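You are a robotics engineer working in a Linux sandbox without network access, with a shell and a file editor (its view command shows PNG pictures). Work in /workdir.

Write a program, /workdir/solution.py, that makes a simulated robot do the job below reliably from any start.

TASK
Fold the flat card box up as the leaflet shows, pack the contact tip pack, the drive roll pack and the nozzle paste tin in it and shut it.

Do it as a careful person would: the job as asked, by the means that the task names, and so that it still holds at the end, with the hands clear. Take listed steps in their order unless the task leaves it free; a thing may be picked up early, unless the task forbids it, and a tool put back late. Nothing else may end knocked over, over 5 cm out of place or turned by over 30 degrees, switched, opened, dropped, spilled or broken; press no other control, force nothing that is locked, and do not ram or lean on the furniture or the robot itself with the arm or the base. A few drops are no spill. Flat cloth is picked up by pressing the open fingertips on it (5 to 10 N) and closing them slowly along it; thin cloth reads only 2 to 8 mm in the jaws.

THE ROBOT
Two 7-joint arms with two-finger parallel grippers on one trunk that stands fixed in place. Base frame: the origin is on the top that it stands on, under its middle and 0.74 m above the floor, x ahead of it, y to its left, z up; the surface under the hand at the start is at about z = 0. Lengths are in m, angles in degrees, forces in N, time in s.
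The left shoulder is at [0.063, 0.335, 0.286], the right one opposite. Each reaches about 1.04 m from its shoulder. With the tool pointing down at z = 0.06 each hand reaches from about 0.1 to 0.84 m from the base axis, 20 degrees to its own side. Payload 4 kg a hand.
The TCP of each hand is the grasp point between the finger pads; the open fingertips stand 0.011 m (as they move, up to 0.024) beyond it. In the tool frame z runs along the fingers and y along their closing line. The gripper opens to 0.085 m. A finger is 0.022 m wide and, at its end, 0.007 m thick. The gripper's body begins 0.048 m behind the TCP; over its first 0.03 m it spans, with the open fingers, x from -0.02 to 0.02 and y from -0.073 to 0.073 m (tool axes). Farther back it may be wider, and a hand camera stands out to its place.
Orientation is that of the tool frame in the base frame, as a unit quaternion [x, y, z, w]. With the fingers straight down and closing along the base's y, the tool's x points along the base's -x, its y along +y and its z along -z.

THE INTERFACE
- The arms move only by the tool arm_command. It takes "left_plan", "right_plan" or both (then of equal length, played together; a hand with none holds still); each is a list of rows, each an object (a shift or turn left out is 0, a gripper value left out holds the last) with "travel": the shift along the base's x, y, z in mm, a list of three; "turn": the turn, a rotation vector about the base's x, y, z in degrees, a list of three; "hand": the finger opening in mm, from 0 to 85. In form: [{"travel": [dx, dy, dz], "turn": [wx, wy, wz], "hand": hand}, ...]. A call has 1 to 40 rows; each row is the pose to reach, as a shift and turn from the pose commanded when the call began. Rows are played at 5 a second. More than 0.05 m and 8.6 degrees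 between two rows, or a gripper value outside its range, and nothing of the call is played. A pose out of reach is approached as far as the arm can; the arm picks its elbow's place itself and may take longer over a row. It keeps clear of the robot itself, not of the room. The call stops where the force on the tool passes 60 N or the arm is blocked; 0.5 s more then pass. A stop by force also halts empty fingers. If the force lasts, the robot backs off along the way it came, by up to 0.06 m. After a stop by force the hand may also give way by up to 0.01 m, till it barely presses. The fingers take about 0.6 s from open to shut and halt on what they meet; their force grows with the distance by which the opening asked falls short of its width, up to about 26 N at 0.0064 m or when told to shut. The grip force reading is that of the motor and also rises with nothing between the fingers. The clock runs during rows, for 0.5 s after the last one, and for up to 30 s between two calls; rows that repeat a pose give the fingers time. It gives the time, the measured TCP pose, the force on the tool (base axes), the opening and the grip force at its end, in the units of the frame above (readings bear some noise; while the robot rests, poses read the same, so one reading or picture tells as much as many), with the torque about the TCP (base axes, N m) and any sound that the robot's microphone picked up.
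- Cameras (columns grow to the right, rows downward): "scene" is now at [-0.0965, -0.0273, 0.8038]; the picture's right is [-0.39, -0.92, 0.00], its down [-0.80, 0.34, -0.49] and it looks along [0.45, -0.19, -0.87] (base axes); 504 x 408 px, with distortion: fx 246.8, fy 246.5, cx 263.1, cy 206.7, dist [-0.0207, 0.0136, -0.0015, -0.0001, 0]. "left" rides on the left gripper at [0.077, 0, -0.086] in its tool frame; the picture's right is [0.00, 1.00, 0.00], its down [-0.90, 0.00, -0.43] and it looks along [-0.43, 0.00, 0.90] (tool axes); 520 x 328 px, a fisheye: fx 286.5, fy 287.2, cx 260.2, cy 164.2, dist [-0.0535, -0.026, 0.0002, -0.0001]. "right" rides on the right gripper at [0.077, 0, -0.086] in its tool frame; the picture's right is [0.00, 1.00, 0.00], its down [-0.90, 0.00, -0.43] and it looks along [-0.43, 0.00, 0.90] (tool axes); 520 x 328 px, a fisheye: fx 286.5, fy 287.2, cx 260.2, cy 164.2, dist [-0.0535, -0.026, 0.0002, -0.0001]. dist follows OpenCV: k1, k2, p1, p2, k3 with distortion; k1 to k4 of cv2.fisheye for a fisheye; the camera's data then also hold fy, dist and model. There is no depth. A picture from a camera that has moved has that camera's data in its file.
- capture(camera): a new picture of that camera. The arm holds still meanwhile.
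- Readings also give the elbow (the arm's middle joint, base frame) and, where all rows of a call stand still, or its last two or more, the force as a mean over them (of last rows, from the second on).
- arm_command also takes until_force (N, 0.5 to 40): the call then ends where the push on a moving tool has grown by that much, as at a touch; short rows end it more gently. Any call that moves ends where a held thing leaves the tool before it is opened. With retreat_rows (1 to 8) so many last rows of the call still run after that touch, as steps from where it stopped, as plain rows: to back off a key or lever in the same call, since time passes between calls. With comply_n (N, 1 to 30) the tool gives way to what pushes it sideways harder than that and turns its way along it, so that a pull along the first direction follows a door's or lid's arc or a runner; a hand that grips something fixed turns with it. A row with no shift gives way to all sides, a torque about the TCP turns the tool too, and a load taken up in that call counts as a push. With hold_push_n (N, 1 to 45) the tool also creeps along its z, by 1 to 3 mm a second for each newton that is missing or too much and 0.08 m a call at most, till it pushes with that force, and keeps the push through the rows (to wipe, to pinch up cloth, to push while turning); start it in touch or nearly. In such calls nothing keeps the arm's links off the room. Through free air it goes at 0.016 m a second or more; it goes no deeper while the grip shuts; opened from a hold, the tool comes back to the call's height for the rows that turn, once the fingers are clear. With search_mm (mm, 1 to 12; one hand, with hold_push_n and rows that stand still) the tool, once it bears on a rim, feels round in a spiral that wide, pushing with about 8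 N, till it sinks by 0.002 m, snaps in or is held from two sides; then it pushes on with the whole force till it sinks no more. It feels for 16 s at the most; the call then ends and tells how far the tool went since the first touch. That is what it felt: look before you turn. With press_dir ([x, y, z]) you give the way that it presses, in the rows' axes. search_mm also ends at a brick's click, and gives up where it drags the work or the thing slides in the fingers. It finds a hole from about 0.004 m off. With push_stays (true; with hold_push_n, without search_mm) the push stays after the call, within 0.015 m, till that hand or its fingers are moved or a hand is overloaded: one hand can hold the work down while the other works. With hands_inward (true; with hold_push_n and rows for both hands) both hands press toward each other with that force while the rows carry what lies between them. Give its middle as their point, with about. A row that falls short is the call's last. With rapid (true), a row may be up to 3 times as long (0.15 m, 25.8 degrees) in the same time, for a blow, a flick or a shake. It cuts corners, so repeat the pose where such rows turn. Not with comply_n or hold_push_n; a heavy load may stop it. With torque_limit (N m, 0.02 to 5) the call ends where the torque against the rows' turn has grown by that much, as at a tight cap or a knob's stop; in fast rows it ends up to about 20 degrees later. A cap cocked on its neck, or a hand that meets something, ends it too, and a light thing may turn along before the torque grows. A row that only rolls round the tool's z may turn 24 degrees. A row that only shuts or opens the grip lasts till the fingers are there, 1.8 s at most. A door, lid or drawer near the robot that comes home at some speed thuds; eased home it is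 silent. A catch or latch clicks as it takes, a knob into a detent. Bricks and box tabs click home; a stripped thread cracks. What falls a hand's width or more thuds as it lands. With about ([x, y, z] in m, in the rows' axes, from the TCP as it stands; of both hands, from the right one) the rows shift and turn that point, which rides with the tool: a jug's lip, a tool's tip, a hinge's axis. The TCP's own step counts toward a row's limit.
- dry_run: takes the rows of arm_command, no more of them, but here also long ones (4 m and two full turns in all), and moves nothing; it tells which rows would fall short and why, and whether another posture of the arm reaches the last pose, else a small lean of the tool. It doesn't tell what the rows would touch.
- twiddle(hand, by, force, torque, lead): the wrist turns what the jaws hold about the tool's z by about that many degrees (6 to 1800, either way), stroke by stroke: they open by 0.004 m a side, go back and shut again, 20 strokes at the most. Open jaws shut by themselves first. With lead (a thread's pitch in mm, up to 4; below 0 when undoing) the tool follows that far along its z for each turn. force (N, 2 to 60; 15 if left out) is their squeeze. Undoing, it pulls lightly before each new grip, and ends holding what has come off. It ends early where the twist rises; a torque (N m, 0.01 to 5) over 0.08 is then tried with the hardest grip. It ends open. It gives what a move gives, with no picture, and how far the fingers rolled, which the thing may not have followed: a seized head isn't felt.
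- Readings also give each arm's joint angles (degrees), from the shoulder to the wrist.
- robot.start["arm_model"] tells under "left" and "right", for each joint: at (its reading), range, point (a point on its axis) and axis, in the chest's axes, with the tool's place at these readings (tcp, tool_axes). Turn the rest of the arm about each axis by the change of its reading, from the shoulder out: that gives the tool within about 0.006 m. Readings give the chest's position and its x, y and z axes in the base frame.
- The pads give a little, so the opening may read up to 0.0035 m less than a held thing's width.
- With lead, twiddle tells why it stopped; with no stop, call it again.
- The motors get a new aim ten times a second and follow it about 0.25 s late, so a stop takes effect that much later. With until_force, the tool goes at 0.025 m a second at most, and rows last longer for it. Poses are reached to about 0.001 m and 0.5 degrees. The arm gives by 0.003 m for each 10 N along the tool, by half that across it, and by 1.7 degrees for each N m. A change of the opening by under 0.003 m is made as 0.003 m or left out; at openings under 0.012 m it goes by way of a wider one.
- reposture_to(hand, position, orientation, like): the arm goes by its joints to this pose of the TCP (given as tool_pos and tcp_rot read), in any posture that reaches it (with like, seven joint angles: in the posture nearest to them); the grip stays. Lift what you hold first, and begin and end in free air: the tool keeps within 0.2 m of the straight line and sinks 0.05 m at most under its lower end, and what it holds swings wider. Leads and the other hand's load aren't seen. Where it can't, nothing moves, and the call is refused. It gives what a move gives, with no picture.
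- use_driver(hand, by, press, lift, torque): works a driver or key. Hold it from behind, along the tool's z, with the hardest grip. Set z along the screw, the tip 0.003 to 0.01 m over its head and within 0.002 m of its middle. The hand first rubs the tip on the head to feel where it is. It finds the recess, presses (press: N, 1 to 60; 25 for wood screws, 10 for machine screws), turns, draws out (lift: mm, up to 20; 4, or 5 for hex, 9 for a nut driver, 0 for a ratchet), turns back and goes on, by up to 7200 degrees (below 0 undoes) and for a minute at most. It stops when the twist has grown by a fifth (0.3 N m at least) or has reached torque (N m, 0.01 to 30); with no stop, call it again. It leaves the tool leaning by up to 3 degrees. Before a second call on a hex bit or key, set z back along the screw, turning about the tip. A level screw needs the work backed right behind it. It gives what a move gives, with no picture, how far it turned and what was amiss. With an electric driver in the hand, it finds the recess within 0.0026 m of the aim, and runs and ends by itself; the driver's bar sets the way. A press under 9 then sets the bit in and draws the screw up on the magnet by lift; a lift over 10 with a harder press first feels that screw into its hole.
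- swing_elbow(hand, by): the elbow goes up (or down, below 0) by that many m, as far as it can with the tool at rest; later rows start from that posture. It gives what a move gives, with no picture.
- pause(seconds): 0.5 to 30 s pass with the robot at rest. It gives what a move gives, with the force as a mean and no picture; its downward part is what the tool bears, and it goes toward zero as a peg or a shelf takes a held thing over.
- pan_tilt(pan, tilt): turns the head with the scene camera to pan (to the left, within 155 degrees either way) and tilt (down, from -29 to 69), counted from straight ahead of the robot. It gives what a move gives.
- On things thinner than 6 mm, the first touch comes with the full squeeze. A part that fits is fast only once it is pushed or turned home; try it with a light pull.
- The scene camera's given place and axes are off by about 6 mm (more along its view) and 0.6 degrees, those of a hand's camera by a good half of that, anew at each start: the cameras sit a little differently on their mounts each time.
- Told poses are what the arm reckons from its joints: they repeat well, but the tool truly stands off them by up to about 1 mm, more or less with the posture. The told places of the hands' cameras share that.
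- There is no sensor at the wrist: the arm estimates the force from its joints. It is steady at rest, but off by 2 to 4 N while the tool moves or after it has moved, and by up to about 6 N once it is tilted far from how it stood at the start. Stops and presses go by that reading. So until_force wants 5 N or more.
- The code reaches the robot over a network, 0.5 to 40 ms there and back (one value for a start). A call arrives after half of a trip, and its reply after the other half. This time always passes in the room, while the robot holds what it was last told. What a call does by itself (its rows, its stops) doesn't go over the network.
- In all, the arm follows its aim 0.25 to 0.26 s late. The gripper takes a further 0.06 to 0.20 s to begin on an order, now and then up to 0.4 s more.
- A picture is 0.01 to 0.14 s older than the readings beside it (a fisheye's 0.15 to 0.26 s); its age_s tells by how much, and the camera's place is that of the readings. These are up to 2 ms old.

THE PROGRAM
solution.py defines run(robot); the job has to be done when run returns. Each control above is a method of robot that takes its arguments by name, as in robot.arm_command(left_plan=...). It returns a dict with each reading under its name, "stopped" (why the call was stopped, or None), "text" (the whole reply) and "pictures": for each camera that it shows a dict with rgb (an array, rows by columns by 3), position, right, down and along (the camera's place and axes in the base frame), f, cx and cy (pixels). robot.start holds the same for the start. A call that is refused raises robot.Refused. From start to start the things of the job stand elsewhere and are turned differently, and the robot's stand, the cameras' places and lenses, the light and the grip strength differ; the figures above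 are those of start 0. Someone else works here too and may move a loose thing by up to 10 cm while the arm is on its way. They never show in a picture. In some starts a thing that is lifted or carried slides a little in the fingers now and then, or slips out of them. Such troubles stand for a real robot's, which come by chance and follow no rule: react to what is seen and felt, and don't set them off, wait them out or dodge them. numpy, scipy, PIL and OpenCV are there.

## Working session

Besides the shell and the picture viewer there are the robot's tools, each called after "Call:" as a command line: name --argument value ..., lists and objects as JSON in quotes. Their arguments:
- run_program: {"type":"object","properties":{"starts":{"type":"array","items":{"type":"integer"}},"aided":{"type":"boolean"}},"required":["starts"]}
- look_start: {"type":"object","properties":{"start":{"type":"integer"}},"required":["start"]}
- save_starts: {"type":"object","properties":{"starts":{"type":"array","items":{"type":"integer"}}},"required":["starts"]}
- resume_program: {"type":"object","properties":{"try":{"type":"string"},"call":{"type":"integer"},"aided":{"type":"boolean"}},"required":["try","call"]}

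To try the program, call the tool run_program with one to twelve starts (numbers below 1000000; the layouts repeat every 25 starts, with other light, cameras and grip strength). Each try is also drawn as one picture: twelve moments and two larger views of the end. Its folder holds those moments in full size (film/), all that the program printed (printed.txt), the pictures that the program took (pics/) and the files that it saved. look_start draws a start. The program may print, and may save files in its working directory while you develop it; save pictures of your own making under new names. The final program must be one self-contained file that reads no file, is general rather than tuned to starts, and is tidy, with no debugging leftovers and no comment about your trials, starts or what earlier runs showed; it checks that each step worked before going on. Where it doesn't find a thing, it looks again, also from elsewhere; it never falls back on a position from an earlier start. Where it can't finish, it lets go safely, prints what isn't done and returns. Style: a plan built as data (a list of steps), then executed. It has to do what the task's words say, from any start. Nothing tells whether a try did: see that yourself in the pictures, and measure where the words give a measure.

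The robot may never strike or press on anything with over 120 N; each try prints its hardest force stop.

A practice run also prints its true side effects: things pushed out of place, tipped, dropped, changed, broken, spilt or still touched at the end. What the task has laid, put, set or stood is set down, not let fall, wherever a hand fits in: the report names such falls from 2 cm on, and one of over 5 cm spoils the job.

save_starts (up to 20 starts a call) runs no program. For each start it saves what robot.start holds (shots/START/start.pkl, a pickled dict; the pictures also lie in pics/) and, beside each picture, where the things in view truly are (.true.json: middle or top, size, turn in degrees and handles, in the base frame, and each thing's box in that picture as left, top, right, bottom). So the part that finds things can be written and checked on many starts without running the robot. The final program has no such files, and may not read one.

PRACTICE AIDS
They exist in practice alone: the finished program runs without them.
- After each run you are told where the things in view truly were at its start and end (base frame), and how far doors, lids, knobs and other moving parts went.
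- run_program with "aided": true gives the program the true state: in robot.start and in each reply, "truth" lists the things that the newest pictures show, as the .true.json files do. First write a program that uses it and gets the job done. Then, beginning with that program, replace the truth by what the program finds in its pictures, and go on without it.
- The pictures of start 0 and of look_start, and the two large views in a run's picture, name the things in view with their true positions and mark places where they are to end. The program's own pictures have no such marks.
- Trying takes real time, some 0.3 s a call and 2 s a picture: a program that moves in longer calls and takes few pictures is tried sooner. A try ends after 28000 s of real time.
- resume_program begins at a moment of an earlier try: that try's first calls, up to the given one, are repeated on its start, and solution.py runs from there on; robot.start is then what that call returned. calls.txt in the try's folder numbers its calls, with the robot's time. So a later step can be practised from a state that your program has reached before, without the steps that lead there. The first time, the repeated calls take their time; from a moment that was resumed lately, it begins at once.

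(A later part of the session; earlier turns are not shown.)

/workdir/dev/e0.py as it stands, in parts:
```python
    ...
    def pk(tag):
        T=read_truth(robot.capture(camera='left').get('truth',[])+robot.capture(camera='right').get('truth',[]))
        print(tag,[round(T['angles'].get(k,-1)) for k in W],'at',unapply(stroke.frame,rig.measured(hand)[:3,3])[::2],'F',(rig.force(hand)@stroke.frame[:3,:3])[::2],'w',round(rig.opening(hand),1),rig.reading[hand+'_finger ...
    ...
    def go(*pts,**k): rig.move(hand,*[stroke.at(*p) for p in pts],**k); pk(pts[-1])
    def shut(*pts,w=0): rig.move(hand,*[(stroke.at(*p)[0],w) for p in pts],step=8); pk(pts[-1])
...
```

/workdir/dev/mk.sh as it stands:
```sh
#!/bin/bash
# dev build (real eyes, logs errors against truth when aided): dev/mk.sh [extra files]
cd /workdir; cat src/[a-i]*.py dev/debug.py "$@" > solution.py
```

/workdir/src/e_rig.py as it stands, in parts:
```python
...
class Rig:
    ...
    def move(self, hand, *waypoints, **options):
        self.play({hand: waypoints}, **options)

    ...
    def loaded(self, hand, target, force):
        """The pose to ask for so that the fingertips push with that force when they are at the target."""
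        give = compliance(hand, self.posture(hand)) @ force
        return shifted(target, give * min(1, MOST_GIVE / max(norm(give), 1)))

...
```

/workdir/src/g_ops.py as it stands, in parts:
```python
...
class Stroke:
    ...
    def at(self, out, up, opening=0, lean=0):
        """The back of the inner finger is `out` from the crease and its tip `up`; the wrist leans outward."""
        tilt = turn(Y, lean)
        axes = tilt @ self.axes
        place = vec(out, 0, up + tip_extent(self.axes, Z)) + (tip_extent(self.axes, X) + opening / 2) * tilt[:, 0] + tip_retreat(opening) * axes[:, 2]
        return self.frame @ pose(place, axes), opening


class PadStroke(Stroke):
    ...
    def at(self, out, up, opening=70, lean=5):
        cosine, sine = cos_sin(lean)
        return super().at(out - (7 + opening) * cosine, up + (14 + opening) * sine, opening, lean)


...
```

```bash
cd /workdir; for d in runs/077_* runs/079_*; do echo "== $d"; grep -E "ironed|squeezed|   lock" $d/log.txt | cut -c1-150; done; cat runs/080*/log.txt; sed -n 1,60p runs/080*/printed.txt | cut -c1-170
```

```text
== runs/077_start0
  peek ironed Lside=91 Rside=91 front=90 inner=8 top=97 [-1.1  1.7 24.1] [-3.6  0.2 27.3]
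  peek squeezed Lside=91 Rside=91 front=90 inner=111 top=69 [-1.1  1.4 24.4] [-3.  -1.   9.6]
   lock 7 9.6 [-1.  -2.2 12.1]  click, click
== runs/077_start1
  peek ironed Lside=91 Rside=92 front=88 inner=20 top=85 [ 1.2  4.1 36.8] [-1.7 -0.8 29.9]
  peek squeezed Lside=91 Rside=91 front=90 inner=109 top=71 [ 1.4  4.  36.9] [ 2.2 -2.9  5.9]
   lock 7 9.6 [ 1.6 -3.3 12.5]  click, click
== runs/077_start10
  peek ironed Lside=91 Rside=92 front=88 inner=24 top=83 [ 1.1  1.5 35.3] [ 0.1  1.8 27.6]
  peek squeezed Lside=91 Rside=91 front=90 inner=112 top=68 [ 0.9  1.3 35.2] [-1.9  5.5  5.2]
   lock 7 9.6 [-1.   2.9  9. ] 
   lock 4 9.6 [ 0.9  2.9 26. ] 
   lock 7 9.6 [ 1.2  1.6 11.8]  click, click
== runs/077_start13
  peek ironed Lside=91 Rside=92 front=90 inner=18 top=84 [ 0.8  1.3 34.5] [-1.2 -0.9 29.3]
  peek squeezed Lside=91 Rside=91 front=90 inner=111 top=69 [ 0.9  1.6 35. ] [-2.2 -1.   7.9]
   lock 7 9.6 [-0.6 -2.8 10.5]  click, click
== runs/077_start14
  peek ironed Lside=91 Rside=91 front=91 inner=15 top=84 [ 2.9  0.  26.5] [ 0.  -1.1 33.5]
  peek squeezed Lside=91 Rside=91 front=90 inner=104 top=70 [ 0.7 -1.2  7.7] [-0.1 -1.  33.9]
   lock 7 9.5 [ 2.3 -2.4 12.7]  click, click
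== runs/077_start24
  peek ironed Lside=91 Rside=91 front=91 inner=20 top=84 [ 1.4  0.9 28.9] [ 0.4 -3.4 34.7]
  peek squeezed Lside=91 Rside=91 front=90 inner=109 top=72 [2.  1.1 5.9] [ 0.7 -3.7 35.4]
   lock 7 9.7 [ 1.7 -0.4  8.4]  click, click
== runs/077_start6
  peek ironed Lside=91 Rside=91 front=91 inner=23 top=79 [ 1.6  0.4 25.6] [-5.6 -0.6 35.2]
  peek squeezed Lside=91 Rside=91 front=90 inner=113 top=67 [0.8 1.9 5.6] [-6.  -0.9 36.1]
   lock 7 9.6 [-0.1  2.4 14.5]  click, click
== runs/077_start7
  peek ironed Lside=91 Rside=91 front=91 inner=22 top=79 [ 0.1  1.2 27.3] [-2.2 -0.1 34.3]
  peek squeezed Lside=91 Rside=91 front=90 inner=111 top=69 [-1.1  0.2  8.2] [-2.3 -0.2 35.1]
   lock 7 9.6 [-1.   0.6 15.3]  click, click
== runs/079_start101
  peek ironed Lside=91 Rside=92 front=90 inner=5 top=97 [ 1.6 -0.5 30.1] [ 0.9  0.4 26.6]
  peek squeezed Lside=91 Rside=91 front=90 inner=108 top=72 [ 1.7 -0.3 30.4] [-0.1 -1.8  9.5]
   lock 7 9.6 [ 0.6 -3.5 12.1]  click, click
== runs/079_start102
  peek ironed Lside=91 Rside=91 front=91 inner=20 top=80 [ 1.1 -0.3 27.2] [ 0.2  0.  31.1]
  peek squeezed Lside=91 Rside=91 front=90 inner=112 top=68 [-1.8  1.1  5.8] [ 0.2 -0.2 31.9]
   lock 7 9.7 [ 0.4 -1.5 10.8]  click, click
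== runs/079_start103
  peek ironed Lside=91 Rside=91 front=90 inner=6 top=97 [-0.6  1.1 31.2] [-0.8  0.8 26.5]
  peek squeezed Lside=91 Rside=91 front=90 inner=103 top=71 [-0.5  0.8 31.6] [ 0.1 -2.1  6.8]
   lock 7 11.2 [-0.7 -1.2 13.6] 
   lock 4 9.5 [ 1.6 -4.7 15.8]  click, click
== runs/079_start104
  peek ironed Lside=92 Rside=91 front=90 inner=19 top=84 [-1.1  2.2 34.5] [-1.2  0.2 32. ]
  peek squeezed Lside=91 Rside=91 front=90 inner=112 top=68 [-1.2  2.1 34.9] [0.3 0.1 7.7]
   lock 7 9.7 [-0.2  0.3  7.4] 
   lock 4 9.7 [ 0.9  0.8 25.8]  click, click
== runs/079_start105
  peek ironed Lside=91 Rside=92 front=91 inner=17 top=84 [-1.2  3.9 27.7] [-1.2  2.4 29. ]
  peek squeezed Lside=91 Rside=91 front=90 inner=114 top=66 [-1.3  4.2 28.1] [ 1.3 -1.5  8.6]
   lock 7 9.6 [ 2.6 -1.  10.5] 
   lock 4 9.6 [ 0.3 -0.4 29.6] 
   lock 7 9.6 [ 2.9  0.9 12.1]  click, click
== runs/079_start108
  peek ironed Lside=91 Rside=92 front=90 inner=4 top=97 [-0.9  4.3 24.1] [-1.7 -0.5 26.1]
  peek squeezed Lside=91 Rside=91 front=90 inner=110 top=71 [-0.8  4.  24.2] [-3.  -0.3  3. ]
   lock 7 9.6 [-0.6 -0.7  7.8]  click, click
== runs/079_start109
  peek ironed Lside=90 Rside=91 front=90 inner=30 top=96 [ 0.8 -0.7 24.2] [ 0.  -0.2 33.5]
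  peek squeezed Lside=90 Rside=90 front=90 inner=110 top=70 [-1.5  1.3  6.1] [-0.9  0.  33.8]
   lock 7 9.6 [-0.5  0.9 10.5]  click, click
== runs/079_start111
  peek ironed Lside=90 Rside=90 front=91 inner=21 top=78 [-1.4  0.9 29.1] [-0.9 -3.3 34.2]
  peek squeezed Lside=90 Rside=90 front=90 inner=110 top=70 [-1.4  1.6  7.6] [-0.8 -3.5 34.6]
   lock 7 9.6 [1.1 0.1 9. ] 
   lock 4 9.6 [-0.4  0.9 26.4]  click, click
== runs/079_start112
  peek ironed Lside=92 Rside=92 front=90 inner=4 top=97 [ 0.4  4.4 27.7] [-4.6 -1.4 28.7]
  peek squeezed Lside=91 Rside=91 front=90 inner=105 top=70 [ 1.   4.1 27.9] [-0.1 -2.3  6.6]
   lock 7 9.5 [ 3.1 -1.7  9.7]  click, click
== runs/079_start115
  peek ironed Lside=92 Rside=91 front=89 inner=22 top=86 [ 0.   4.6 34.8] [-1.3  0.1 29.2]
  peek squeezed Lside=91 Rside=91 front=90 inner=110 top=70 [ 0.3  4.8 35. ] [1.4 0.7 5.7]
   lock 7 9.6 [ 1.3 -2.2  8.6]  click, click
== runs/079_start116
  peek ironed Lside=91 Rside=91 front=89 inner=7 top=97 [ 2.9 -1.  18.3] [ 1.8 -0.9 36.3]
  peek squeezed Lside=91 Rside=91 front=89 inner=65 top=96 [ 2.3 -6.2  2.4] [ 1.9 -1.  36.5]
   lock 7 20.3 [ 1.8 -6.1 14.6] 
   lock 4 20.0 [ 1.7 -3.6 26.6] 
   lock 7 19.5 [ 2.2 -4.2 17.6] 
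  peek ironed Lside=91 Rside=91 front=64 inner=47 top=70 [ 1.4 -3.  22.2] [ 2.1 -1.  37.8]
  peek squeezed Lside=91 Rside=91 front=64 inner=52 top=46 [-2.3  4.8  9.3] [ 4.   0.3 38. ]
   lock 7 56.3 [-4.5  5.4 12.5] 
   lock 4 57.6 [-3.4  5.1 11.3] 
   lock 7 56.8 [-4.1  3.5  8.7] 
  peek ironed Lside=91 Rside=91 front=70 inner=45 top=71 [ 0.5 -1.2 25.8] [ 1.5 -1.  33.9]
  peek squeezed Lside=91 Rside=91 front=89 inner=96 top=75 [ 2.  -4.4  2.6] [ 1.3 -1.  34.4]
   lock 7 14.1 [ 0.7 -1.8 15.7] 
   lock 4 12.5 [ 1.3 -3.7 18.5] 
   lock 7 11.2 [-1.3 -3.8 11.3] 
== runs/079_start118
  peek ironed Lside=91 Rside=91 front=89 inner=28 top=97 [ 1.9 -1.8 22.8] [ 0.2 -3.1 35. ]
  peek squeezed Lside=91 Rside=91 front=89 inner=84 top=82 [ 0.3 -1.5  4.3] [ 0.2 -3.1 35. ]
   lock 7 16.1 [-0.1  2.3 18.9] 
   lock 4 13.1 [-1.7  0.7 26.2] 
   lock 7 9.7 [-1.5  0.8 18.5]  click, click
start [90, 98, 58] at [-7.6 26. ] F [-1.9  2.9] w 30.4 2.4 
(-15.5, 20, 10, 0) [89, 95, 66] at [-7.5 24.8] F [-8.8  2.1] w 20.8 19.5 
(-19, 22, 17, 6) [89, 94, 67] at [-6.9 25.3] F [-8.5  0.3] w 20.3 18.3 
(-17, 24, 14, 12) [89, 94, 67] at [-6.4 25.3] F [-7.5  0.1] w 20.3 17.7 
(-16, 25, 11, 18) [89, 93, 68] at [-5.9 25.9] F [-6.3  2.3] w 20.0 17.4 
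(-27, 18, 40, 0) [89, 97, 63] at [ 0.8 20.6] F [-3.2  1.5] w 40.8 1.1 
(-31, 15, 33, -13) [89, 97, 60] at [-7.  22.3] F [-2.4  0.2] w 33.6 0.5 
(-27, 15, 29, -13) [89, 96, 63] at [-5.8 22.8] F [-3.7 -0.1] w 31.2 2.8 
   ! 487.0 stopped in row 1 (left hand): the held thing left the tool; the commanded pose is now the measured one
(-25, 17, 26, -8) [89, 96, 63] at [-6.1 23.4] F [-1. -2.] w 27.5 2.6 
(-23, 19, 22, -3) [89, 95, 65] at [-5.6 24.2] F [-2.1 -1.9] w 23.7 2.2 
(-21, 21, 19, 3) [89, 95, 65] at [-5.2 24.9] F [-4.  -2.1] w 20.8 4.7 
(-18, 23, 15, 9) [89, 95, 65] at [-4.2 25.6] F [-2.1 -0.1] w 20.3 11.4 
(-15.5, 24, 10, 14) [89, 87, 77] at [-3.  26.4] F [-0.2 -0.4] w 18.4 16.2 
(-15.5, 24, 10, 14) [89, 87, 77] at [-3.1 26.4] F [ 0.5 -0.9] w 18.4 16.5 
start [90, 98, 58] at [-7.6 26. ] F [-1.9  2.9] w 30.4 2.4 
(-15.5, 20, 10, 0) [89, 95, 66] at [-7.5 24.8] F [-8.8  2.1] w 20.8 19.5 
(-19, 22, 17, 6) [89, 94, 67] at [-6.9 25.3] F [-8.5  0.3] w 20.3 18.3 
(-17, 24, 14, 12) [89, 94, 67] at [-6.4 25.3] F [-7.5  0.1] w 20.3 17.7 
(-16, 25, 11, 18) [89, 93, 68] at [-5.9 25.9] F [-6.3  2.3] w 20.0 17.4 
(-27, 18, 40, 0) [89, 97, 63] at [ 0.8 20.6] F [-3.2  1.5] w 40.8 1.1 
(-31, 15, 33, -13) [89, 97, 60] at [-7.  22.3] F [-2.4  0.2] w 33.6 0.5 
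(-27, 15, 29, -13) [89, 96, 63] at [-5.8 22.8] F [-3.7 -0.1] w 31.2 2.8 
   ! 487.0 stopped in row 1 (left hand): the held thing left the tool; the commanded pose is now the measured one
(-25, 17, 26, -8) [89, 96, 63] at [-6.1 23.4] F [-1. -2.] w 27.5 2.6 
(-23, 19, 22, -3) [89, 95, 65] at [-5.6 24.2] F [-2.1 -1.9] w 23.7 2.2 
(-21, 21, 19, 3) [89, 95, 65] at [-5.2 24.9] F [-4.  -2.1] w 20.8 4.7 
(-18, 23, 15, 9) [89, 95, 65] at [-4.2 25.6] F [-2.1 -0.1] w 20.3 11.4 
(-15.5, 24, 10, 14) [89, 87, 77] at [-3.  26.4] F [-0.2 -0.4] w 18.4 16.2 
(-15.5, 24, 10, 14) [89, 87, 77] at [-3.1 26.4] F [ 0.5 -0.9] w 18.4 16.5 
```

```bash
cd /workdir; cat src/a_geometry.py src/c_world.py
```

```text
"""Fold a flat mailer box, pack three spares in it and shut it.

Lengths are in mm and angles in degrees. A pose is a 4x4 matrix; that of a hand has its origin
at the tip of the shut fingers. The box frame lies under the middle of the box's floor, with y
toward the lid.
"""
import re
from contextlib import suppress
from dataclasses import dataclass, field, replace
from functools import cached_property
from itertools import compress, product

import cv2
import numpy as np
from scipy import linalg, ndimage, optimize
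from scipy.spatial.transform import Rotation

X, Y, Z = np.eye(3)
HANDS = ("left", "right")
OTHER = {"left": "right", "right": "left"}


class Trouble(Exception):
    """A step did not go as it should."""


class OutOfReach(Trouble):
    """The robot would not go all the way."""


class NoRoute(Trouble):
    """No way through free air was found."""


# ---------------------------------------------------------------- geometry

def vec(*values):
    return np.array(values, float)


def norm(v):
    return np.sqrt(np.einsum("...i,...i", v, v))


def unit(v):
    return v / norm(v)[..., None]


def cos_sin(angle):
    return np.cos(np.radians(angle)), np.sin(np.radians(angle))


def turn(axis, angle):
    return cv2.Rodrigues(unit(axis) * np.radians(angle))[0]


def pose(place, axes=np.eye(3)):
    result = np.eye(4)
    result[:3, :3], result[:3, 3] = axes, place
    return result


def flat_pose(x, y, yaw):
    return pose([x, y, 0], turn(Z, yaw))


def yaw_of(frame):
    return np.degrees(np.arctan2(frame[1, 0], frame[0, 0]))


def wrap(angle):
    return (angle + 180) % 360 - 180


def apply(frame, points):
    return points @ frame[:3, :3].T + frame[:3, 3]


def unapply(frame, points):
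    return (points - frame[:3, 3]) @ frame[:3, :3]


def about(point, axis, angle):
    rotation = turn(axis, angle)
    return pose(point - rotation @ point, rotation)


def shifted(frame, shift):
    return pose(shift) @ frame


def upright(camera_side, toward=X, lean=0):
    """Axes of a hand that points down, with its wrist leaning `toward` a level direction."""
    return turn(np.cross(Z, toward), lean) @ np.column_stack([camera_side, np.cross(-Z, camera_side), -Z])


def between(first, last, share):
    spin = Rotation.from_matrix(last[:3, :3] @ first[:3, :3].T).as_rotvec()
    return pose(first[:3, 3] + share * (last[:3, 3] - first[:3, 3]),
                Rotation.from_rotvec(share * spin).as_matrix() @ first[:3, :3])


def apart(first, last):
    """Distance and angle between two poses."""
    cosine = (np.trace(last[:3, :3] @ first[:3, :3].T) - 1) / 2
    return np.linalg.norm(last[:3, 3] - first[:3, 3]), np.degrees(np.arccos(np.clip(cosine, -1, 1)))


def placed(frames, points):
    """The points [m, 3] in each of the frames [n, 4, 4]."""
    return points @ np.swapaxes(frames[:, :3, :3], 1, 2) + frames[:, None, :3, 3]


def grid_frames(origin, xs, ys, yaws):
    """The origin, shifted and turned about itself in all combinations."""
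    x, y, yaw = np.meshgrid(xs, ys, np.radians(yaws), indexing="ij")
    frames = np.tile(np.eye(4), x.shape + (1, 1))
    frames[..., :3, :3], frames[..., 0, 3], frames[..., 1, 3] = spin_matrix(yaw, 0, 1), x, y
    return origin @ frames


def spin_matrix(angle, i, j):
    """Rotations from one axis toward another, by angles in radians."""
    result = np.zeros(np.shape(angle) + (3, 3))
    result[..., 3 - i - j, 3 - i - j] = 1
    result[..., i, i] = result[..., j, j] = np.cos(angle)
    result[..., j, i] = np.sin(angle)
    result[..., i, j] = -np.sin(angle)
    return result


def block_distance(points, frame, half):
    beyond = np.abs(unapply(frame, points)) - half
    largest = np.maximum(np.maximum(beyond[..., 0], beyond[..., 1]), beyond[..., 2])
    return norm(np.maximum(beyond, 0)) + np.minimum(largest, 0)


def rod_distance(points, start, end, radius):
    along, offset = end - start, points - start
    share = np.clip(offset @ along / (along @ along), 0, 1)
    return norm(offset - share[..., None] * along) - radius


# ---------------------------------------------------------------- the box and the room

CARD = 3.0
SIDE_X, EAR_Y, WALL_Y, WALL_HEIGHT, WALL_TOP = 86.5, 73.3, 76.6, 53.0, 7.0
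LID_Y, FLAP_Y, WING_X, TUCK = 129.6, 273.0, 82.0, 45.0
INNER_EDGE, TAB = -188.0, 3.0


@dataclass
class Panel:
    parent: str
    hinge: np.ndarray    # a point of the crease, in the flat blank
    out: np.ndarray      # from the crease toward the free edge
    outline: np.ndarray


def blank_panels():
    def panel(parent, hinge, out, outline):
        return Panel(parent, vec(*hinge, CARD / 2), out, np.array([(*point, CARD / 2) for point in outline], float))

    def both_halves(half):
        return half + [(-x, y) for x, y in reversed(half)]

    top, inner, edge = -WALL_Y - WALL_HEIGHT, -WALL_Y - WALL_HEIGHT - WALL_TOP, SIDE_X + WALL_HEIGHT
    panels = {
        "floor": panel(None, (0, 0), X, both_halves([(SIDE_X, -WALL_Y), (SIDE_X, WALL_Y)])),
        "front": panel("floor", (0, -WALL_Y), -Y, both_halves([(88, top), (88, -WALL_Y)])),
        "top": panel("front", (0, top), -Y, both_halves([(83.2, inner), (83.2, top)])),
        "inner": panel("top", (0, inner), -Y, both_halves([(80.3, INNER_EDGE), (83.2, inner)])),
        "back": panel("floor", (0, WALL_Y), Y, both_halves([(88, WALL_Y), (88, LID_Y)])),
        "lid": panel("back", (0, LID_Y), Y, both_halves([(WING_X, LID_Y), (WING_X, FLAP_Y)])),
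        "flap": panel("lid", (0, FLAP_Y), Y, both_halves([(77.6, FLAP_Y), (65.5, FLAP_Y + TUCK)]))}
    for sx in (1, -1):
        panels["side", sx] = panel("floor", (sx * SIDE_X, 0), sx * X, [
            (sx * SIDE_X, -EAR_Y), (sx * edge, -EAR_Y), (sx * edge, EAR_Y), (sx * SIDE_X, EAR_Y)])
        for sy in (1, -1):
            panels["ear", sx, sy] = panel(("side", sx), (sx * SIDE_X, sy * EAR_Y), sy * Y, [
                (sx * x, sy * y) for x, y in ((89.5, EAR_Y), (137.7, EAR_Y), (137.7, 113.5), (128, 132.7), (89.5, 132.7))])
        panels["wing", sx] = panel("lid", (sx * WING_X, 200), sx * X, [
            (sx * x, y) for x, y in ((82, 135), (97, 141.5), (113, 159), (127, 185), (127, 248.5), (82, 267))])
    return panels


def slab_planes(outline):
    """The faces of a convex panel as outward normals and offsets, repeated to a fixed number."""
    normals = unit(np.cross(np.roll(outline, -1, 0) - outline, Z))
    normals *= np.sign(((outline - outline.mean(0)) * normals).sum(1))[:, None]
    return np.resize(np.vstack([(*Z, CARD), (*-Z, 0), np.column_stack([normals, (normals * outline).sum(1)])]), (8, 4))


PANELS = blank_panels()
PANEL_PLANES = np.array([slab_planes(panel.outline) for panel in PANELS.values()])


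def panel_frames(angles):
    """For each panel, what takes a point of the flat blank to its place in the box frame."""
    frames = {None: np.eye(4)}
    for name, panel in PANELS.items():
        frames[name] = frames[panel.parent] @ about(panel.hinge, np.cross(panel.out, Z), angles.get(name, 0))
    return frames


def panel_blocks(angles):
    frames, blocks = panel_frames(angles), []
    for name, panel in PANELS.items():
        low, high = panel.outline.min(0), panel.outline.max(0)
        blocks.append((frames[name] @ pose((low + high) / 2), (high - low + CARD * Z) / 2))
    return blocks


def card_points(angles, spacing=14):
    """Points along the outlines of all panels, in the box frame."""
    frames, points = panel_frames(angles), []
    for name, panel in PANELS.items():
        for a, b in zip(panel.outline, np.roll(panel.outline, -1, 0)):
            points.append(apply(frames[name], np.linspace(a, b, int(np.linalg.norm(b - a) / spacing) + 1, endpoint=False)))
    return np.vstack(points)


LEAFLET_FACE = np.array([(-210, -96.5, 0), (210, -96.5, 0), (210, 56, 265), (-210, 56, 265)], float)
LEAFLET_PLANES = np.array([(1, 0, 0, 210), (-1, 0, 0, 210), (0, 0, 1, 266), (0, -1, 0, 96.5), (0, 1, 0, 96.5),
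                           (0, -0.867, 0.499, 84), (0, 0.989, 0.151, 97)])
TRUNK_RODS = [(vec(0, 0, -50), vec(0, 0, 40), 56), (vec(-15, 0, 100), vec(-170, 0, 780), 37),
              (vec(-170, 0, 800), vec(-97, 0, 800), 90)] + [(top * vec(1, 1, 0), top, 52) for top in SHOULDER.values()]
TRUNK_BALLS = np.array([(*point, radius) for start, end, radius in TRUNK_RODS[:2] + TRUNK_RODS[3:] + [(vec(0, 0, 85), vec(70, 0, 85), 32)]
                        for point in np.linspace(start, end, int(norm(end - start) / 30) + 1) if point[2] > 20])
TRUNK_PLATE = (pose([-25, 0, 85]), vec(120, 32, 16))


@dataclass
class Scene:
    """What is known of the bench and the things on it."""
    bench: np.ndarray = None         # its frame, with y toward the back wall
    bench_half: np.ndarray = None
    leaflet: np.ndarray = None
    box: np.ndarray = None
    angles: dict = field(default_factory=dict)
    items: dict = field(default_factory=dict)

    def inset(self, points):
        """How far inside the bench's edges the points are."""
        local = np.abs(unapply(self.bench, points))
        return np.minimum(self.bench_half[0] - local[..., 0], self.bench_half[1] - local[..., 1])

    def distance(self, points, card=False):
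        """From the points to the trunk, the back wall, the leaflet and the items. Flat card slides under the trunk."""
        gaps = [rod_distance(points, *rod) for rod in TRUNK_RODS] + [block_distance(points, *TRUNK_PLATE)]
        if card:
            gaps = [np.where(points[..., 2] < CARD, 99, np.min(gaps, 0))]
        rail = np.interp(points[..., 2], (140, 190, 260, 310), (8, 45, 45, 8))
        gaps.append(self.bench_half[1] - rail - unapply(self.bench, points)[..., 1])
        local = unapply(self.leaflet, points)
        gaps.append(np.max([local @ plane[:3] - plane[3] for plane in LEAFLET_PLANES], 0))
        gaps += [ITEMS[name].distance(points, frame) for name, frame in self.items.items()]
        return np.min(gaps, 0)

    def box_distance(self, points):
        local = unapply(self.box, points)
        return np.min([block_distance(local, *block) for block in panel_blocks(self.angles)], 0)


@dataclass
class Item:
    size: np.ndarray
    tint: tuple    # weights of warmth and greenness, and the least that their sum is on its coloured parts
    round: bool = False
    bright_from: float = 0    # below this height it mirrors the table

    def distance(self, points, frame):
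        if self.round:
            local = unapply(frame, points)
            return np.maximum(norm(local[..., :2]) - self.size[0] / 2, local[..., 2] - self.size[2])
        return block_distance(points, frame, self.size * vec(.5, .5, 1))


ITEMS = {"contact tip pack": Item(vec(62, 42, 18), (-1, -1, 0.62)),
         "drive roll pack": Item(vec(75, 40, 18), (-0.1, 1, 0.18)),
         "nozzle paste tin": Item(vec(50, 50, 19), (0.05, -1, 0.13), True, 12)}
```

```bash
cd /workdir; cat > dev/e.py <<'EOF'
LEAN0=-13
def body(rig,hand,stroke,pk,go,shut):
    go((-40,15,42,-13),(-40,15,42,-13)); go((-40,6,42,-13)); go((-34,5,35,-13))
    shut((-31,5,32,-12),(-27,5,26,-10),(-23,5.5,21,-7),(-19,6,15,-4),(-15.5,7,10,0))
    shut((-15.5,8,10,3))
    shut((-15.5,10,10,8))
EOF
dev/mk.sh dev/e0.py dev/e.py
```

```text
(no output)
```

Call:
resume_program --try "079_start116" --call 297 --aided true

```text
start 116: the program ran to its end; ended at 484 s after 23 calls; force stops 0; side effects: spares box is still touched; spares box front is still touched; spares box inner is still touched; picture: runs/081_start116/film.png
truly, at the start (base frame, m): flat card box middle [0.12, -0.17, 0.002], turned -163.0 degrees; contact tip pack middle [0.213, 0.136, 0.009], turned -141.0 degrees; flat card box inside top [0.121, -0.172, 0.003], turned -163.0 degrees; drive roll pack middle [0.135, 0.139, 0.009], turned -85.0 degrees; nozzle paste tin middle [0.174, 0.324, 0.01], turned -31.0 degrees; flat card box left side middle [0.229, -0.138, 0.002], turned to -0.0 degrees (shut 90.0, open 0.0); flat card box left front ear middle [0.199, -0.04, 0.002], turned to -0.0 degrees (shut 90.0, open 0.0); flat card box left back ear middle [0.258, -0.236, 0.002], turned to 0.0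 degrees (shut 90.0, open 0.0); flat card box left lid wing middle [0.277, -0.337, 0.002], turned to 0.0 degrees (shut 90.0, open 0.0); flat card box front wall middle [0.09, -0.071, 0.002], turned to -0.0 degrees (shut 90.0, open 0.0); flat card box back wall middle [0.15, -0.269, 0.002], turned to -0.0 degrees (shut 90.0, open 0.0); flat card box wall top middle [0.082, -0.043, 0.002], turned to -0.0 degrees (shut 90.0, open 0.0)
truly, at the end (base frame, m): flat card box middle [0.239, -0.183, 0.001], turned -164.0 degrees; contact tip pack middle [0.213, 0.136, 0.009], turned -141.0 degrees; flat card box inside top [0.24, -0.185, 0.003], turned -164.0 degrees; drive roll pack middle [0.135, 0.139, 0.009], turned -85.0 degrees; nozzle paste tin middle [0.174, 0.324, 0.01], turned -31.0 degrees; flat card box inner wall middle [0.22, -0.117, 0.031], turned to 107.8 degrees (shut 90.0, open 0.0); flat card box front wall middle [0.218, -0.11, 0.028], turned to 89.7 degrees (shut 90.0, open 0.0); flat card box wall top middle [0.219, -0.113, 0.056], turned to 69.8 degrees (shut 90.0, open 0.0); flat card box left front ear middle [0.273, -0.097, 0.027], turned to 89.6 degrees (shut 90.0, open 0.0); flat card box back wall middle [0.268, -0.283, 0.002], turned to 0.4 degrees (shut 90.0, open 0.0); flat card box left back ear middle [0.314, -0.237, 0.027], turned to 91.8 degrees (shut 90.0, open 0.0); flat card box right back ear middle [0.205, -0.269, 0.027], turned to 91.9 degrees (shut 90.0, open 0.0); flat card box left side middle [0.322, -0.159, 0.028], turned to 91.1 degrees (shut 90.0, open 0.0); flat card box right side middle [0.157, -0.207, 0.028], turned to 91.1 degrees (shut 90.0, open 0.0); flat card box lid middle [0.295, -0.377, 0.002], turned to -0.3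 degrees (shut 90.0, open 0.0); flat card box left lid wing middle [0.394, -0.351, 0.002], turned to 0.0 degrees (shut 90.0, open 0.0)
truly, parts that move: flat card box left side turns from 90 (shut) to 0 (open) degrees: -0 at the start, -0 to 91.1 on the way, 91.1 at the end; flat card box left front ear turns from 90 (shut) to 0 (open) degrees: -0 at the start, -0 to 91.2 on the way, 89.6 at the end; flat card box left back ear turns from 90 (shut) to 0 (open) degrees: 0 at the start, 0 to 91.8 on the way, 91.8 at the end; flat card box left lid wing turns from 90 (shut) to 0 (open) degrees: 0 at the start, 0 to 0 on the way, 0 at the end; flat card box front wall turns from 90 (shut) to 0 (open) degrees: -0 at the start, -0 to 90.5 on the way, 89.7 at the end; flat card box back wall turns from 90 (shut) to 0 (open) degrees: -0 at the start, -0 to 0.4 on the way, 0.4 at the end; flat card box wall top turns from 90 (shut) to 0 (open) degrees: -0 at the start, -0 to 98.5 on the way, 69.8 at the end; flat card box inner wall turns from 90 (shut) to 0 (open) degrees: 58.1 at the start, 50 to 107.8 on the way, 107.8 at the end
start [90, 98, 58] at [-7.6 26. ] F [-1.9  2.9] w 30.4 2.4 
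(-40, 15, 42, -13) [89, 97, 50] at [-11.1  22.9] F [-2.6  1. ] w 41.9 0.4 
(-40, 6, 42, -13) [89, 97, 54] at [-10.6  13.6] F [-2.   0.3] w 43.2 1.8 
(-34, 5, 35, -13) [90, 97, 61] at [-8.6 13.8] F [-2.4  0.5] w 37.1 3.7 
(-15.5, 7, 10, 0) [89, 77, 93] at [-6.2 12.5] F [-8.   3.4] w 17.9 16.1 
(-15.5, 8, 10, 3) [90, 70, 107] at [-3.3 12.6] F [-3.7  3.4] w 11.5 19.0 
(-15.5, 10, 10, 8) [90, 70, 108] at [-3.9 11.7] F [-8.2  0.4] w 14.4 18.8
```

```bash
cd /workdir; cat > dev/e.py <<'EOF'
LEAN0=-13
def body(rig,hand,stroke,pk,go,shut):
    def astride(up, opening):
        return stroke.at(-10.5 - opening / 2, up, opening)
    go((-38,13,40,-13),(-36,6,37,-13),(-34,5,35,-13))
    shut((-31,5,32,-12),(-27,5,26,-10),(-23,5.5,21,-7),(-19,6,15,-4),(-15.5,7,10,0),(-14,8,10,2),(-14,8,10,2),(-15.5,8,10,0))
    for opening, push in ((7, 11), (4, 22), (7, 16)):
        rig.move(hand, *[astride(9, 15)] * 2, *[astride(7, 15)]*2); pk('open')
        rig.move(hand, *[(astride(7, 10)[0],0)] * 3, (astride(10, 10)[0],0),step=3); pk('shut')
        pressed = rig.loaded(hand, astride(8, opening)[0], -push * Z)
        rig.move(hand, *[astride(10, opening)] * 4, pressed, pressed, step=3); pk(('press',opening,push))
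        if rig.heard.count("click") >= 2: break
EOF
dev/mk.sh dev/e0.py dev/e.py
```

```text
(no output)
```

Call:
resume_program --try "079_start116" --call 297 --aided true

```text
start 116: the program ran to its end; ended at 486 s after 20 calls; force stops 0; side effects: spares box is still touched; spares box front is still touched; spares box inner is still touched; picture: runs/082_start116/film.png
truly, at the start (base frame, m): flat card box middle [0.12, -0.17, 0.002], turned -163.0 degrees; contact tip pack middle [0.213, 0.136, 0.009], turned -141.0 degrees; flat card box inside top [0.121, -0.172, 0.003], turned -163.0 degrees; drive roll pack middle [0.135, 0.139, 0.009], turned -85.0 degrees; nozzle paste tin middle [0.174, 0.324, 0.01], turned -31.0 degrees; flat card box left side middle [0.229, -0.138, 0.002], turned to -0.0 degrees (shut 90.0, open 0.0); flat card box left front ear middle [0.199, -0.04, 0.002], turned to -0.0 degrees (shut 90.0, open 0.0); flat card box left back ear middle [0.258, -0.236, 0.002], turned to 0.0 degrees (shut 90.0, open 0.0); flat card box left lid wing middle [0.277, -0.337, 0.002], turned to 0.0 degrees (shut 90.0, open 0.0); flat card box front wall middle [0.09, -0.071, 0.002], turned to -0.0 degrees (shut 90.0, open 0.0); flat card box back wall middle [0.15, -0.269, 0.002], turned to -0.0 degrees (shut 90.0, open 0.0); flat card box wall top middle [0.082, -0.043, 0.002], turned to -0.0 degrees (shut 90.0, open 0.0)
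truly, at the end (base frame, m): flat card box middle [0.239, -0.183, 0.001], turned -164.0 degrees; contact tip pack middle [0.213, 0.136, 0.009], turned -141.0 degrees; flat card box inside top [0.24, -0.185, 0.003], turned -164.0 degrees; drive roll pack middle [0.135, 0.139, 0.009], turned -85.0 degrees; nozzle paste tin middle [0.174, 0.324, 0.01], turned -31.0 degrees; flat card box inner wall middle [0.22, -0.116, 0.029], turned to 99.8 degrees (shut 90.0, open 0.0); flat card box front wall middle [0.218, -0.11, 0.028], turned to 89.7 degrees (shut 90.0, open 0.0); flat card box wall top middle [0.219, -0.113, 0.055], turned to 80.6 degrees (shut 90.0, open 0.0); flat card box left front ear middle [0.273, -0.097, 0.027], turned to 89.6 degrees (shut 90.0, open 0.0); flat card box back wall middle [0.268, -0.282, 0.002], turned to 0.4 degrees (shut 90.0, open 0.0); flat card box left back ear middle [0.314, -0.237, 0.027], turned to 91.8 degrees (shut 90.0, open 0.0); flat card box right back ear middle [0.205, -0.268, 0.027], turned to 91.9 degrees (shut 90.0, open 0.0); flat card box left side middle [0.322, -0.159, 0.028], turned to 91.0 degrees (shut 90.0, open 0.0); flat card box right side middle [0.157, -0.207, 0.028], turned to 91.1 degrees (shut 90.0, open 0.0); flat card box lid middle [0.295, -0.377, 0.002], turned to -0.3 degrees (shut 90.0, open 0.0); flat card box left lid wing middle [0.394, -0.351, 0.002], turned to 0.0 degrees (shut 90.0, open 0.0)
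truly, parts that move: flat card box left side turns from 90 (shut) to 0 (open) degrees: -0 at the start, -0 to 91.1 on the way, 91 at the end; flat card box left front ear turns from 90 (shut) to 0 (open) degrees: -0 at the start, -0 to 91.2 on the way, 89.6 at the end; flat card box left back ear turns from 90 (shut) to 0 (open) degrees: 0 at the start, 0 to 91.8 on the way, 91.8 at the end; flat card box left lid wing turns from 90 (shut) to 0 (open) degrees: 0 at the start, 0 to 0 on the way, 0 at the end; flat card box front wall turns from 90 (shut) to 0 (open) degrees: -0 at the start, -0 to 90.5 on the way, 89.7 at the end; flat card box back wall turns from 90 (shut) to 0 (open) degrees: -0 at the start, -0 to 0.4 on the way, 0.4 at the end; flat card box wall top turns from 90 (shut) to 0 (open) degrees: -0 at the start, -0 to 98.5 on the way, 80.6 at the end; flat card box inner wall turns from 90 (shut) to 0 (open) degrees: 58.1 at the start, 58.1 to 108.8 on the way, 99.8 at the end
start [90, 98, 58] at [-7.6 26. ] F [-1.9  2.9] w 30.4 2.4 
(-34, 5, 35, -13) [90, 98, 59] at [-8.6 14.9] F [-2.   3.3] w 36.8 2.6 
(-15.5, 8, 10, 0) [89, 75, 95] at [-5.7 13.6] F [-6.   0.4] w 17.3 16.3 
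open [89, 74, 97] at [-5.5 12.1] F [-6.2  2.5] w 16.3 2.6 
shut [90, 71, 109] at [-2.  12.1] F [-3.4 -3.9] w 9.1 16.9 
   ! 485.8 heard: click, click
('press', 7, 11) [90, 81, 100] at [-1.9  9. ] F [-3.2  3.6] w 9.6 5.4  click, click
```

```bash
cd /workdir; grep -h "tip up" runs/079_*/log.txt | awk '{print $7}' | sort -n | uniq -c | tr '\n' ' '; echo; grep -n "" runs/079_start103/log.txt | sed -n '/Done: fold the lid.s flap/,$p' | cut -c1-200 | tail -50; cat src/f1_view.py
```

```text
      2 -0.7       1 -0.6       2 -0.5       6 -0.4      13 -0.3      17 -0.2      10 -0.1       1 -0.0       9 0.0       5 0.1       2 0.2       2 0.3       1 0.4       1 0.6 
103:Done: fold the lid's flap 915.1 cpu 60
104:choice pack the contact tip pack 0.72 right [ 215.  -546.6    7.5] [-0.3 -0.2 -0.9]
105:  items 51 con 2.1/2
106:Setback: the contact tip pack is not where it was
107:Once more: pack the contact tip pack
108:choice pack the contact tip pack 0.72 right [ 247.1 -539.7    7.5] [-0.4  0.1 -0.9]
109:  items 52 con 0.9/-0
110:   ! 932.8 stopped in row 3 (right hand): the held thing left the tool; the commanded pose is now the measured one
111:Setback: the arm stopped in row 3 (right hand): the held thing left the tool; the commanded pose is now the measured one
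112:  items 53 con 784.9/15
113:Once more: pack the contact tip pack
114:Setback: the hands cannot get into place to pack the contact tip pack
115:Once more: pack the contact tip pack
116:Setback: the hands cannot get into place to pack the contact tip pack
117:Once more: pack the contact tip pack
118:Setback: the hands cannot get into place to pack the contact tip pack
119:Once more: pack the contact tip pack
120:Setback: the hands cannot get into place to pack the contact tip pack
121:Once more: pack the contact tip pack
122:Setback: the hands cannot get into place to pack the contact tip pack
123:Once more: pack the contact tip pack
124:Setback: the hands cannot get into place to pack the contact tip pack
125:Once more: pack the contact tip pack
126:Setback: the hands cannot get into place to pack the contact tip pack
127:Not done: pack the contact tip pack
128:Not done: pack the drive roll pack
129:Not done: pack the nozzle paste tin
130:Not done: shut the lid and tuck it in
# ---------------------------------------------------------------- pictures

TABLE_WARMTH, CARD_WARMTH = -0.235, 0.43     # log of red over blue, against neutral grey
WARMTH_BINS = np.linspace(-1, 1, 201)


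class Camera:
    """What has been learned about one camera: its colour cast and how it sits on its mount."""

    def __init__(self, columns):
        self.columns, self.mount, self.votes = columns, np.eye(4), np.zeros(len(WARMTH_BINS) - 1)

    def cast(self, warmths):
        """The warmth of neutral grey, told from where grey, table and card cluster in all pictures so far."""
        self.votes += np.histogram(warmths, WARMTH_BINS)[0]
        votes, casts = np.sqrt(ndimage.gaussian_filter1d(self.votes, 2)), np.arange(-0.16, 0.27, 0.005)
        fit = sum(np.interp(casts + known, WARMTH_BINS[1:] - 0.005, votes) for known in (TABLE_WARMTH, 0, CARD_WARMTH))
        return casts[fit.argmax()]


class View:
    """One picture, with what its pixels look like."""

    def __init__(self, camera, picture, scene, balls, radii):
        self.camera, self.lens, self.scene, self.trim = camera, picture, scene, np.eye(4)
        self.told = pose(1000 * np.array(picture["position"]), np.column_stack([picture[k] for k in ("right", "down", "along")]))
        self.rgb = np.asarray(picture["rgb"], np.float32)
        red, green, blue = np.moveaxis(np.log(cv2.GaussianBlur(self.rgb, (0, 0), 0.7) + 2), -1, 0)
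        self.shade, self.light = green, np.exp(green) / np.percentile(np.exp(green), 85)
        cast = camera.cast((red - blue)[self.light > 0.4])
        self.warmth, self.green = red - blue - cast, green - (red + blue) / 2
        self.table = (np.abs(self.warmth + 0.3) < 0.15) & (np.abs(self.green) < 0.07) & (self.light > 0.25)
        self.card = (self.warmth > 0.24) & (self.warmth < 1.2) & (np.abs(self.green - 0.07) < 0.12) & (self.light > 0.1)
        self.hidden = self.covered(self.ball_rims(balls, radii))
        self.shown = 1 - self.hidden.astype(np.float32)
        self.kind = (self.card.astype(np.float32) - self.table) * self.shown

    @property
    def frame(self):
        return self.told @ self.camera.mount @ self.trim

    def leaflet_pixels(self):
        corners = np.vstack([LEAFLET_FACE, LEAFLET_FACE[:2] * vec(1, -1, 1)]) * 1.03
        return self.covered([apply(self.scene.leaflet, np.vstack([np.linspace(a, b, 12) for a, b in product(corners, corners)]))])

    def blind_pixels(self):
        """Where the robot or the leaflet hides the bench."""
        return self.hidden | self.leaflet_pixels()

    @cached_property
    def backdrop(self):
        """Like kind, but without the card that the leaflet's drawings show."""
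        return np.where(self.leaflet_pixels() & self.card, 0, self.kind)

    def project(self, points):
        """Pixels for points in the base frame; far off the picture for points that are out of view."""
        x, y, z = np.moveaxis(unapply(self.frame, points), -1, 0)
        lens, k, off_axis = self.lens, self.lens["dist"], np.hypot(x, y) + 1e-9
        angle = np.arctan2(off_axis, z)
        if lens["model"] == "fisheye":
            square = angle * angle
            scale = angle * (1 + square * (k[0] + square * (k[1] + square * (k[2] + square * k[3])))) / off_axis
            u, v = x * scale, y * scale
        else:
            x, y = x / np.maximum(z, 1), y / np.maximum(z, 1)
            square = x * x + y * y
            scale = 1 + square * (k[0] + square * (k[1] + square * k[4]))
            u = x * scale + 2 * k[2] * x * y + k[3] * (square + 2 * x * x)
            v = y * scale + 2 * k[3] * x * y + k[2] * (square + 2 * y * y)
        return np.stack([np.where(angle < 1.02, lens["cx"] + lens["f"] * u, -999), lens["cy"] + lens["fy"] * v], -1)

    @staticmethod
    def read(image, pixels, outside=0):
        return ndimage.map_coordinates(np.asarray(image, np.float32), [pixels[..., 1], pixels[..., 0]], order=1, cval=outside)

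    def at(self, image, points, outside=0):
        return self.read(image, self.project(points), outside)

    def ball_rims(self, balls, radii):
        far = norm(balls - self.frame[:3, 3]) > radii + 25
        balls, radii = balls[far], radii[far]
        sight = unit(balls - self.frame[:3, 3])
        across = unit(np.cross(sight, self.frame[:3, 0] + 0.01))
        cosine, sine = cos_sin(np.arange(0, 360, 20)[:, None, None])
        return np.swapaxes(balls + radii[:, None] * (cosine * across + sine * np.cross(sight, across)), 0, 1)

    def covered(self, clouds):
        """The pixels inside the outlines of some clouds of points."""
        mask = np.zeros(self.light.shape, np.uint8)
        for cloud in clouds:
            pixels = self.project(cloud)
            pixels = pixels[pixels[:, 0] > -999].round().astype(np.int32)
            if len(pixels) > 2:
                cv2.fillConvexPoly(mask, cv2.convexHull(pixels), 1)
        return mask > 0


def seek(views, evidence, points, weights, origin, reach, swing):
    """The frame near the origin where weighted points gather most evidence, and the mean that they gather there."""
    size = norm(points).max()
    step = max(min(max(reach) / 4, size / 10), max(reach) / 20)
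    spin = min(np.degrees(step / size) * 1.7, 12)
    evidence = [np.asarray(image, np.float32) for image in evidence]
    xs, ys, yaws = [np.arange(-(limit // pitch), limit // pitch + 1) * pitch for limit, pitch in zip((*reach, swing), (step, step, spin))]
    while True:
        frames = grid_frames(origin, xs, ys, yaws).reshape(-1, 4, 4)
        scores = np.concatenate([sum(view.at(image, placed(part, points)) for view, image in zip(views, evidence)) @ weights
                                 for part in np.array_split(frames, len(frames) // 2000 + 1)])
        origin = frames[scores.argmax()]
        if step < 1.2:
            return origin, scores.max() / np.abs(weights).sum()
        step, spin = step / 2, spin / 2
        xs = ys = np.arange(-3, 4) * step
        yaws = np.arange(-3, 4) * spin if swing else [0]


def patch(xs, ys, z=0):
    return np.stack(np.broadcast_arrays(np.asarray(xs, float)[:, None], ys, z), -1).reshape(-1, 3)


def bench_points(scene, pitch, z=0):
    return apply(scene.bench, patch(*[np.arange(-half, half, pitch) for half in scene.bench_half], z))


def find_bench(views):
    """The frame and half sizes of the blue top. Its back is the long side along which the dark wall stands."""
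    steps = np.arange(-1300, 1300, 6)
    points = patch(steps, steps)
    votes = sum(view.at((2 * (view.table & (view.warmth < -0.17)) - 1) * ~view.hidden, points) for view in views)
    labels = ndimage.label(ndimage.binary_opening(votes.reshape(len(steps), -1) > 0.3, np.ones((7, 7))))[0].ravel()
    points = points[(labels > 0) & (np.bincount(labels)[labels] > 700)]
    if not len(points):
        raise Trouble("the bench is not in sight")

    def extent(yaw):
        return np.percentile(unapply(flat_pose(0, 0, yaw), points)[:, :2], (0.3, 99.7), axis=0) + vec(-4, 4)[:, None]

    yaw = min(np.arange(0, 90, 0.5), key=lambda yaw: np.diff(extent(yaw), axis=0).prod())
    yaw += 90 * np.diff(extent(yaw), axis=0).argmax()
    low, high = extent(yaw)
    middle, half = flat_pose(0, 0, yaw) @ flat_pose(*(low + high) / 2, 0), (high - low) / 2
    beyond = patch(np.linspace(-half[0], half[0], 40), half[1] + vec(30, 60))
    return min((middle, middle @ flat_pose(0, 0, 180)), key=lambda frame: np.nanmedian(
        [view.at(view.light, apply(frame, beyond), np.nan) for view in views])), half


def leaflet_points(xs, shares):
    """Points of the leaflet's face, by how far up it they are."""
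    return np.vstack([patch(xs, LEAFLET_FACE[0, 1:2] + share * (LEAFLET_FACE[2, 1] - LEAFLET_FACE[0, 1]), share * LEAFLET_FACE[2, 2])
                      for share in shares])


def find_leaflet(views, origin, reach, swing):
    """Fits the leaning board to the cream pixels, with bare table before it and beside it."""
    evidence = []
    for view in views:
        cream = np.clip((cv2.GaussianBlur(view.warmth, (0, 0), 1) - 0.02) / 0.03, -0.3, 1) * np.where(view.card, 0.3, 1)
        evidence.append(np.where(view.table | (view.light < 0.45), -1, cream) * ~view.hidden)
    across = np.linspace(-204, 204, 9)
    inside = np.vstack([leaflet_points(across, (0.02, 0.25, 0.5, 0.75, 0.98)), patch(across[[0, -1]], vec(0, 85))])
    outside = np.vstack([leaflet_points((-217, 217), np.linspace(0, 1, 7)), patch(across, vec(-104))])
    return seek(views, evidence, np.vstack([inside, outside]), np.r_[np.ones(len(inside)), -np.ones(len(outside))], origin, reach, swing)[0]


def face_points(angles, spacing):
    """Points spread over the faces of all panels, in the box frame, and the panel that each is on."""
    frames, grid = panel_frames(angles), patch(np.arange(-6, 7) * spacing, np.arange(-186, 318, spacing), CARD / 2)
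    inside = (PANEL_PLANES[..., :3] @ grid.T - PANEL_PLANES[..., 3:]).max(1) < -0.5
    return np.vstack([apply(frames[name], grid[chosen]) for name, chosen in zip(PANELS, inside)])


def find_box(views, scene):
    """For each quarter turn of the box in its present shape, the place where it covers most card and least table."""
    evidence = [(view.card - 2.0 * view.table) * ~view.blind_pixels() for view in views]
    spots, points = bench_points(scene, 12), face_points(scene.angles, 22)
    card = spots[np.any([view.at(image, spots) > 0.5 for view, image in zip(views, evidence)], 0)]
    if len(card) < 30:
        raise Trouble("the box is not in sight")
    middle = pose(points.mean(0) * vec(1, 1, 0))
    return [seek(views, evidence, unapply(middle, points), np.ones(len(points)), flat_pose(*np.median(card, 0)[:2], yaw), (130, 130), 45)[0]
            @ np.linalg.inv(middle) for yaw in range(0, 360, 90)]


def item_tint(view, name):
    """How strongly the pixels show the item's colour; they count as coloured from 1 on."""
    tint = ITEMS[name].tint
    return (tint[0] * view.warmth + tint[1] * view.green) / tint[2] * (view.light > 0.04)


def item_points(item, grow, z):
    """Points round an item, so far outside its outline."""
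    half = item.size[:2] / 2 + grow
    if item.round:
        return np.column_stack([*(half[:, None] * cos_sin(np.arange(0, 360, 20))), np.full(18, z)])
    shares = np.linspace(-1, 1, 5)
    return np.vstack([patch(half[0] * shares, half[1] * vec(-1, 1), z), patch(half[0] * vec(-1, 1), half[1] * shares[1:-1], z)])


def find_item(views, name, spots):
    """The item's frame, if a patch of its colour and size shows near one of the spots."""
    item = ITEMS[name]
    blind = [view.blind_pixels() for view in views]
    colours = [(item_tint(view, name) > 1) & ~mask for view, mask in zip(views, blind)]
    votes = sum(view.at(ndimage.uniform_filter(colour * 1.0, 5), spots) for view, colour in zip(views, colours))
    if votes.max() < 0.15:
        return None
    start = np.median(spots[(norm(spots - spots[votes.argmax()]) < 50) & (votes > 0.3 * votes.max())], 0)
    near = [k for k, view in enumerate(views) if view.at(~blind[k], start[None])[0] > 0.5]
    near = sorted(near, key=lambda k: norm(views[k].frame[:3, 3] - start))[:2]
    evidence = [ndimage.gaussian_filter(np.where((views[k].table | views[k].card) & ~colours[k], -1., 1), 1.2) * ~blind[k] for k in near]
    inside = np.vstack([item_points(item, grow, z) for grow, z in ((-2, item.size[2]), (-9, item.size[2]), (-2, item.bright_from + 2))])
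    outside = np.vstack([item_points(item, 3, z) for z in (item.bright_from, item.size[2])])
    frame, score = seek([views[k] for k in near], evidence, np.vstack([inside, outside]),
                        np.r_[np.ones(len(inside)), np.full(len(outside), -0.5)], pose(start * vec(1, 1, 0)), (28, 28), 90 * (not item.round))
    return frame if score > 0.2 * len(near) else None
```

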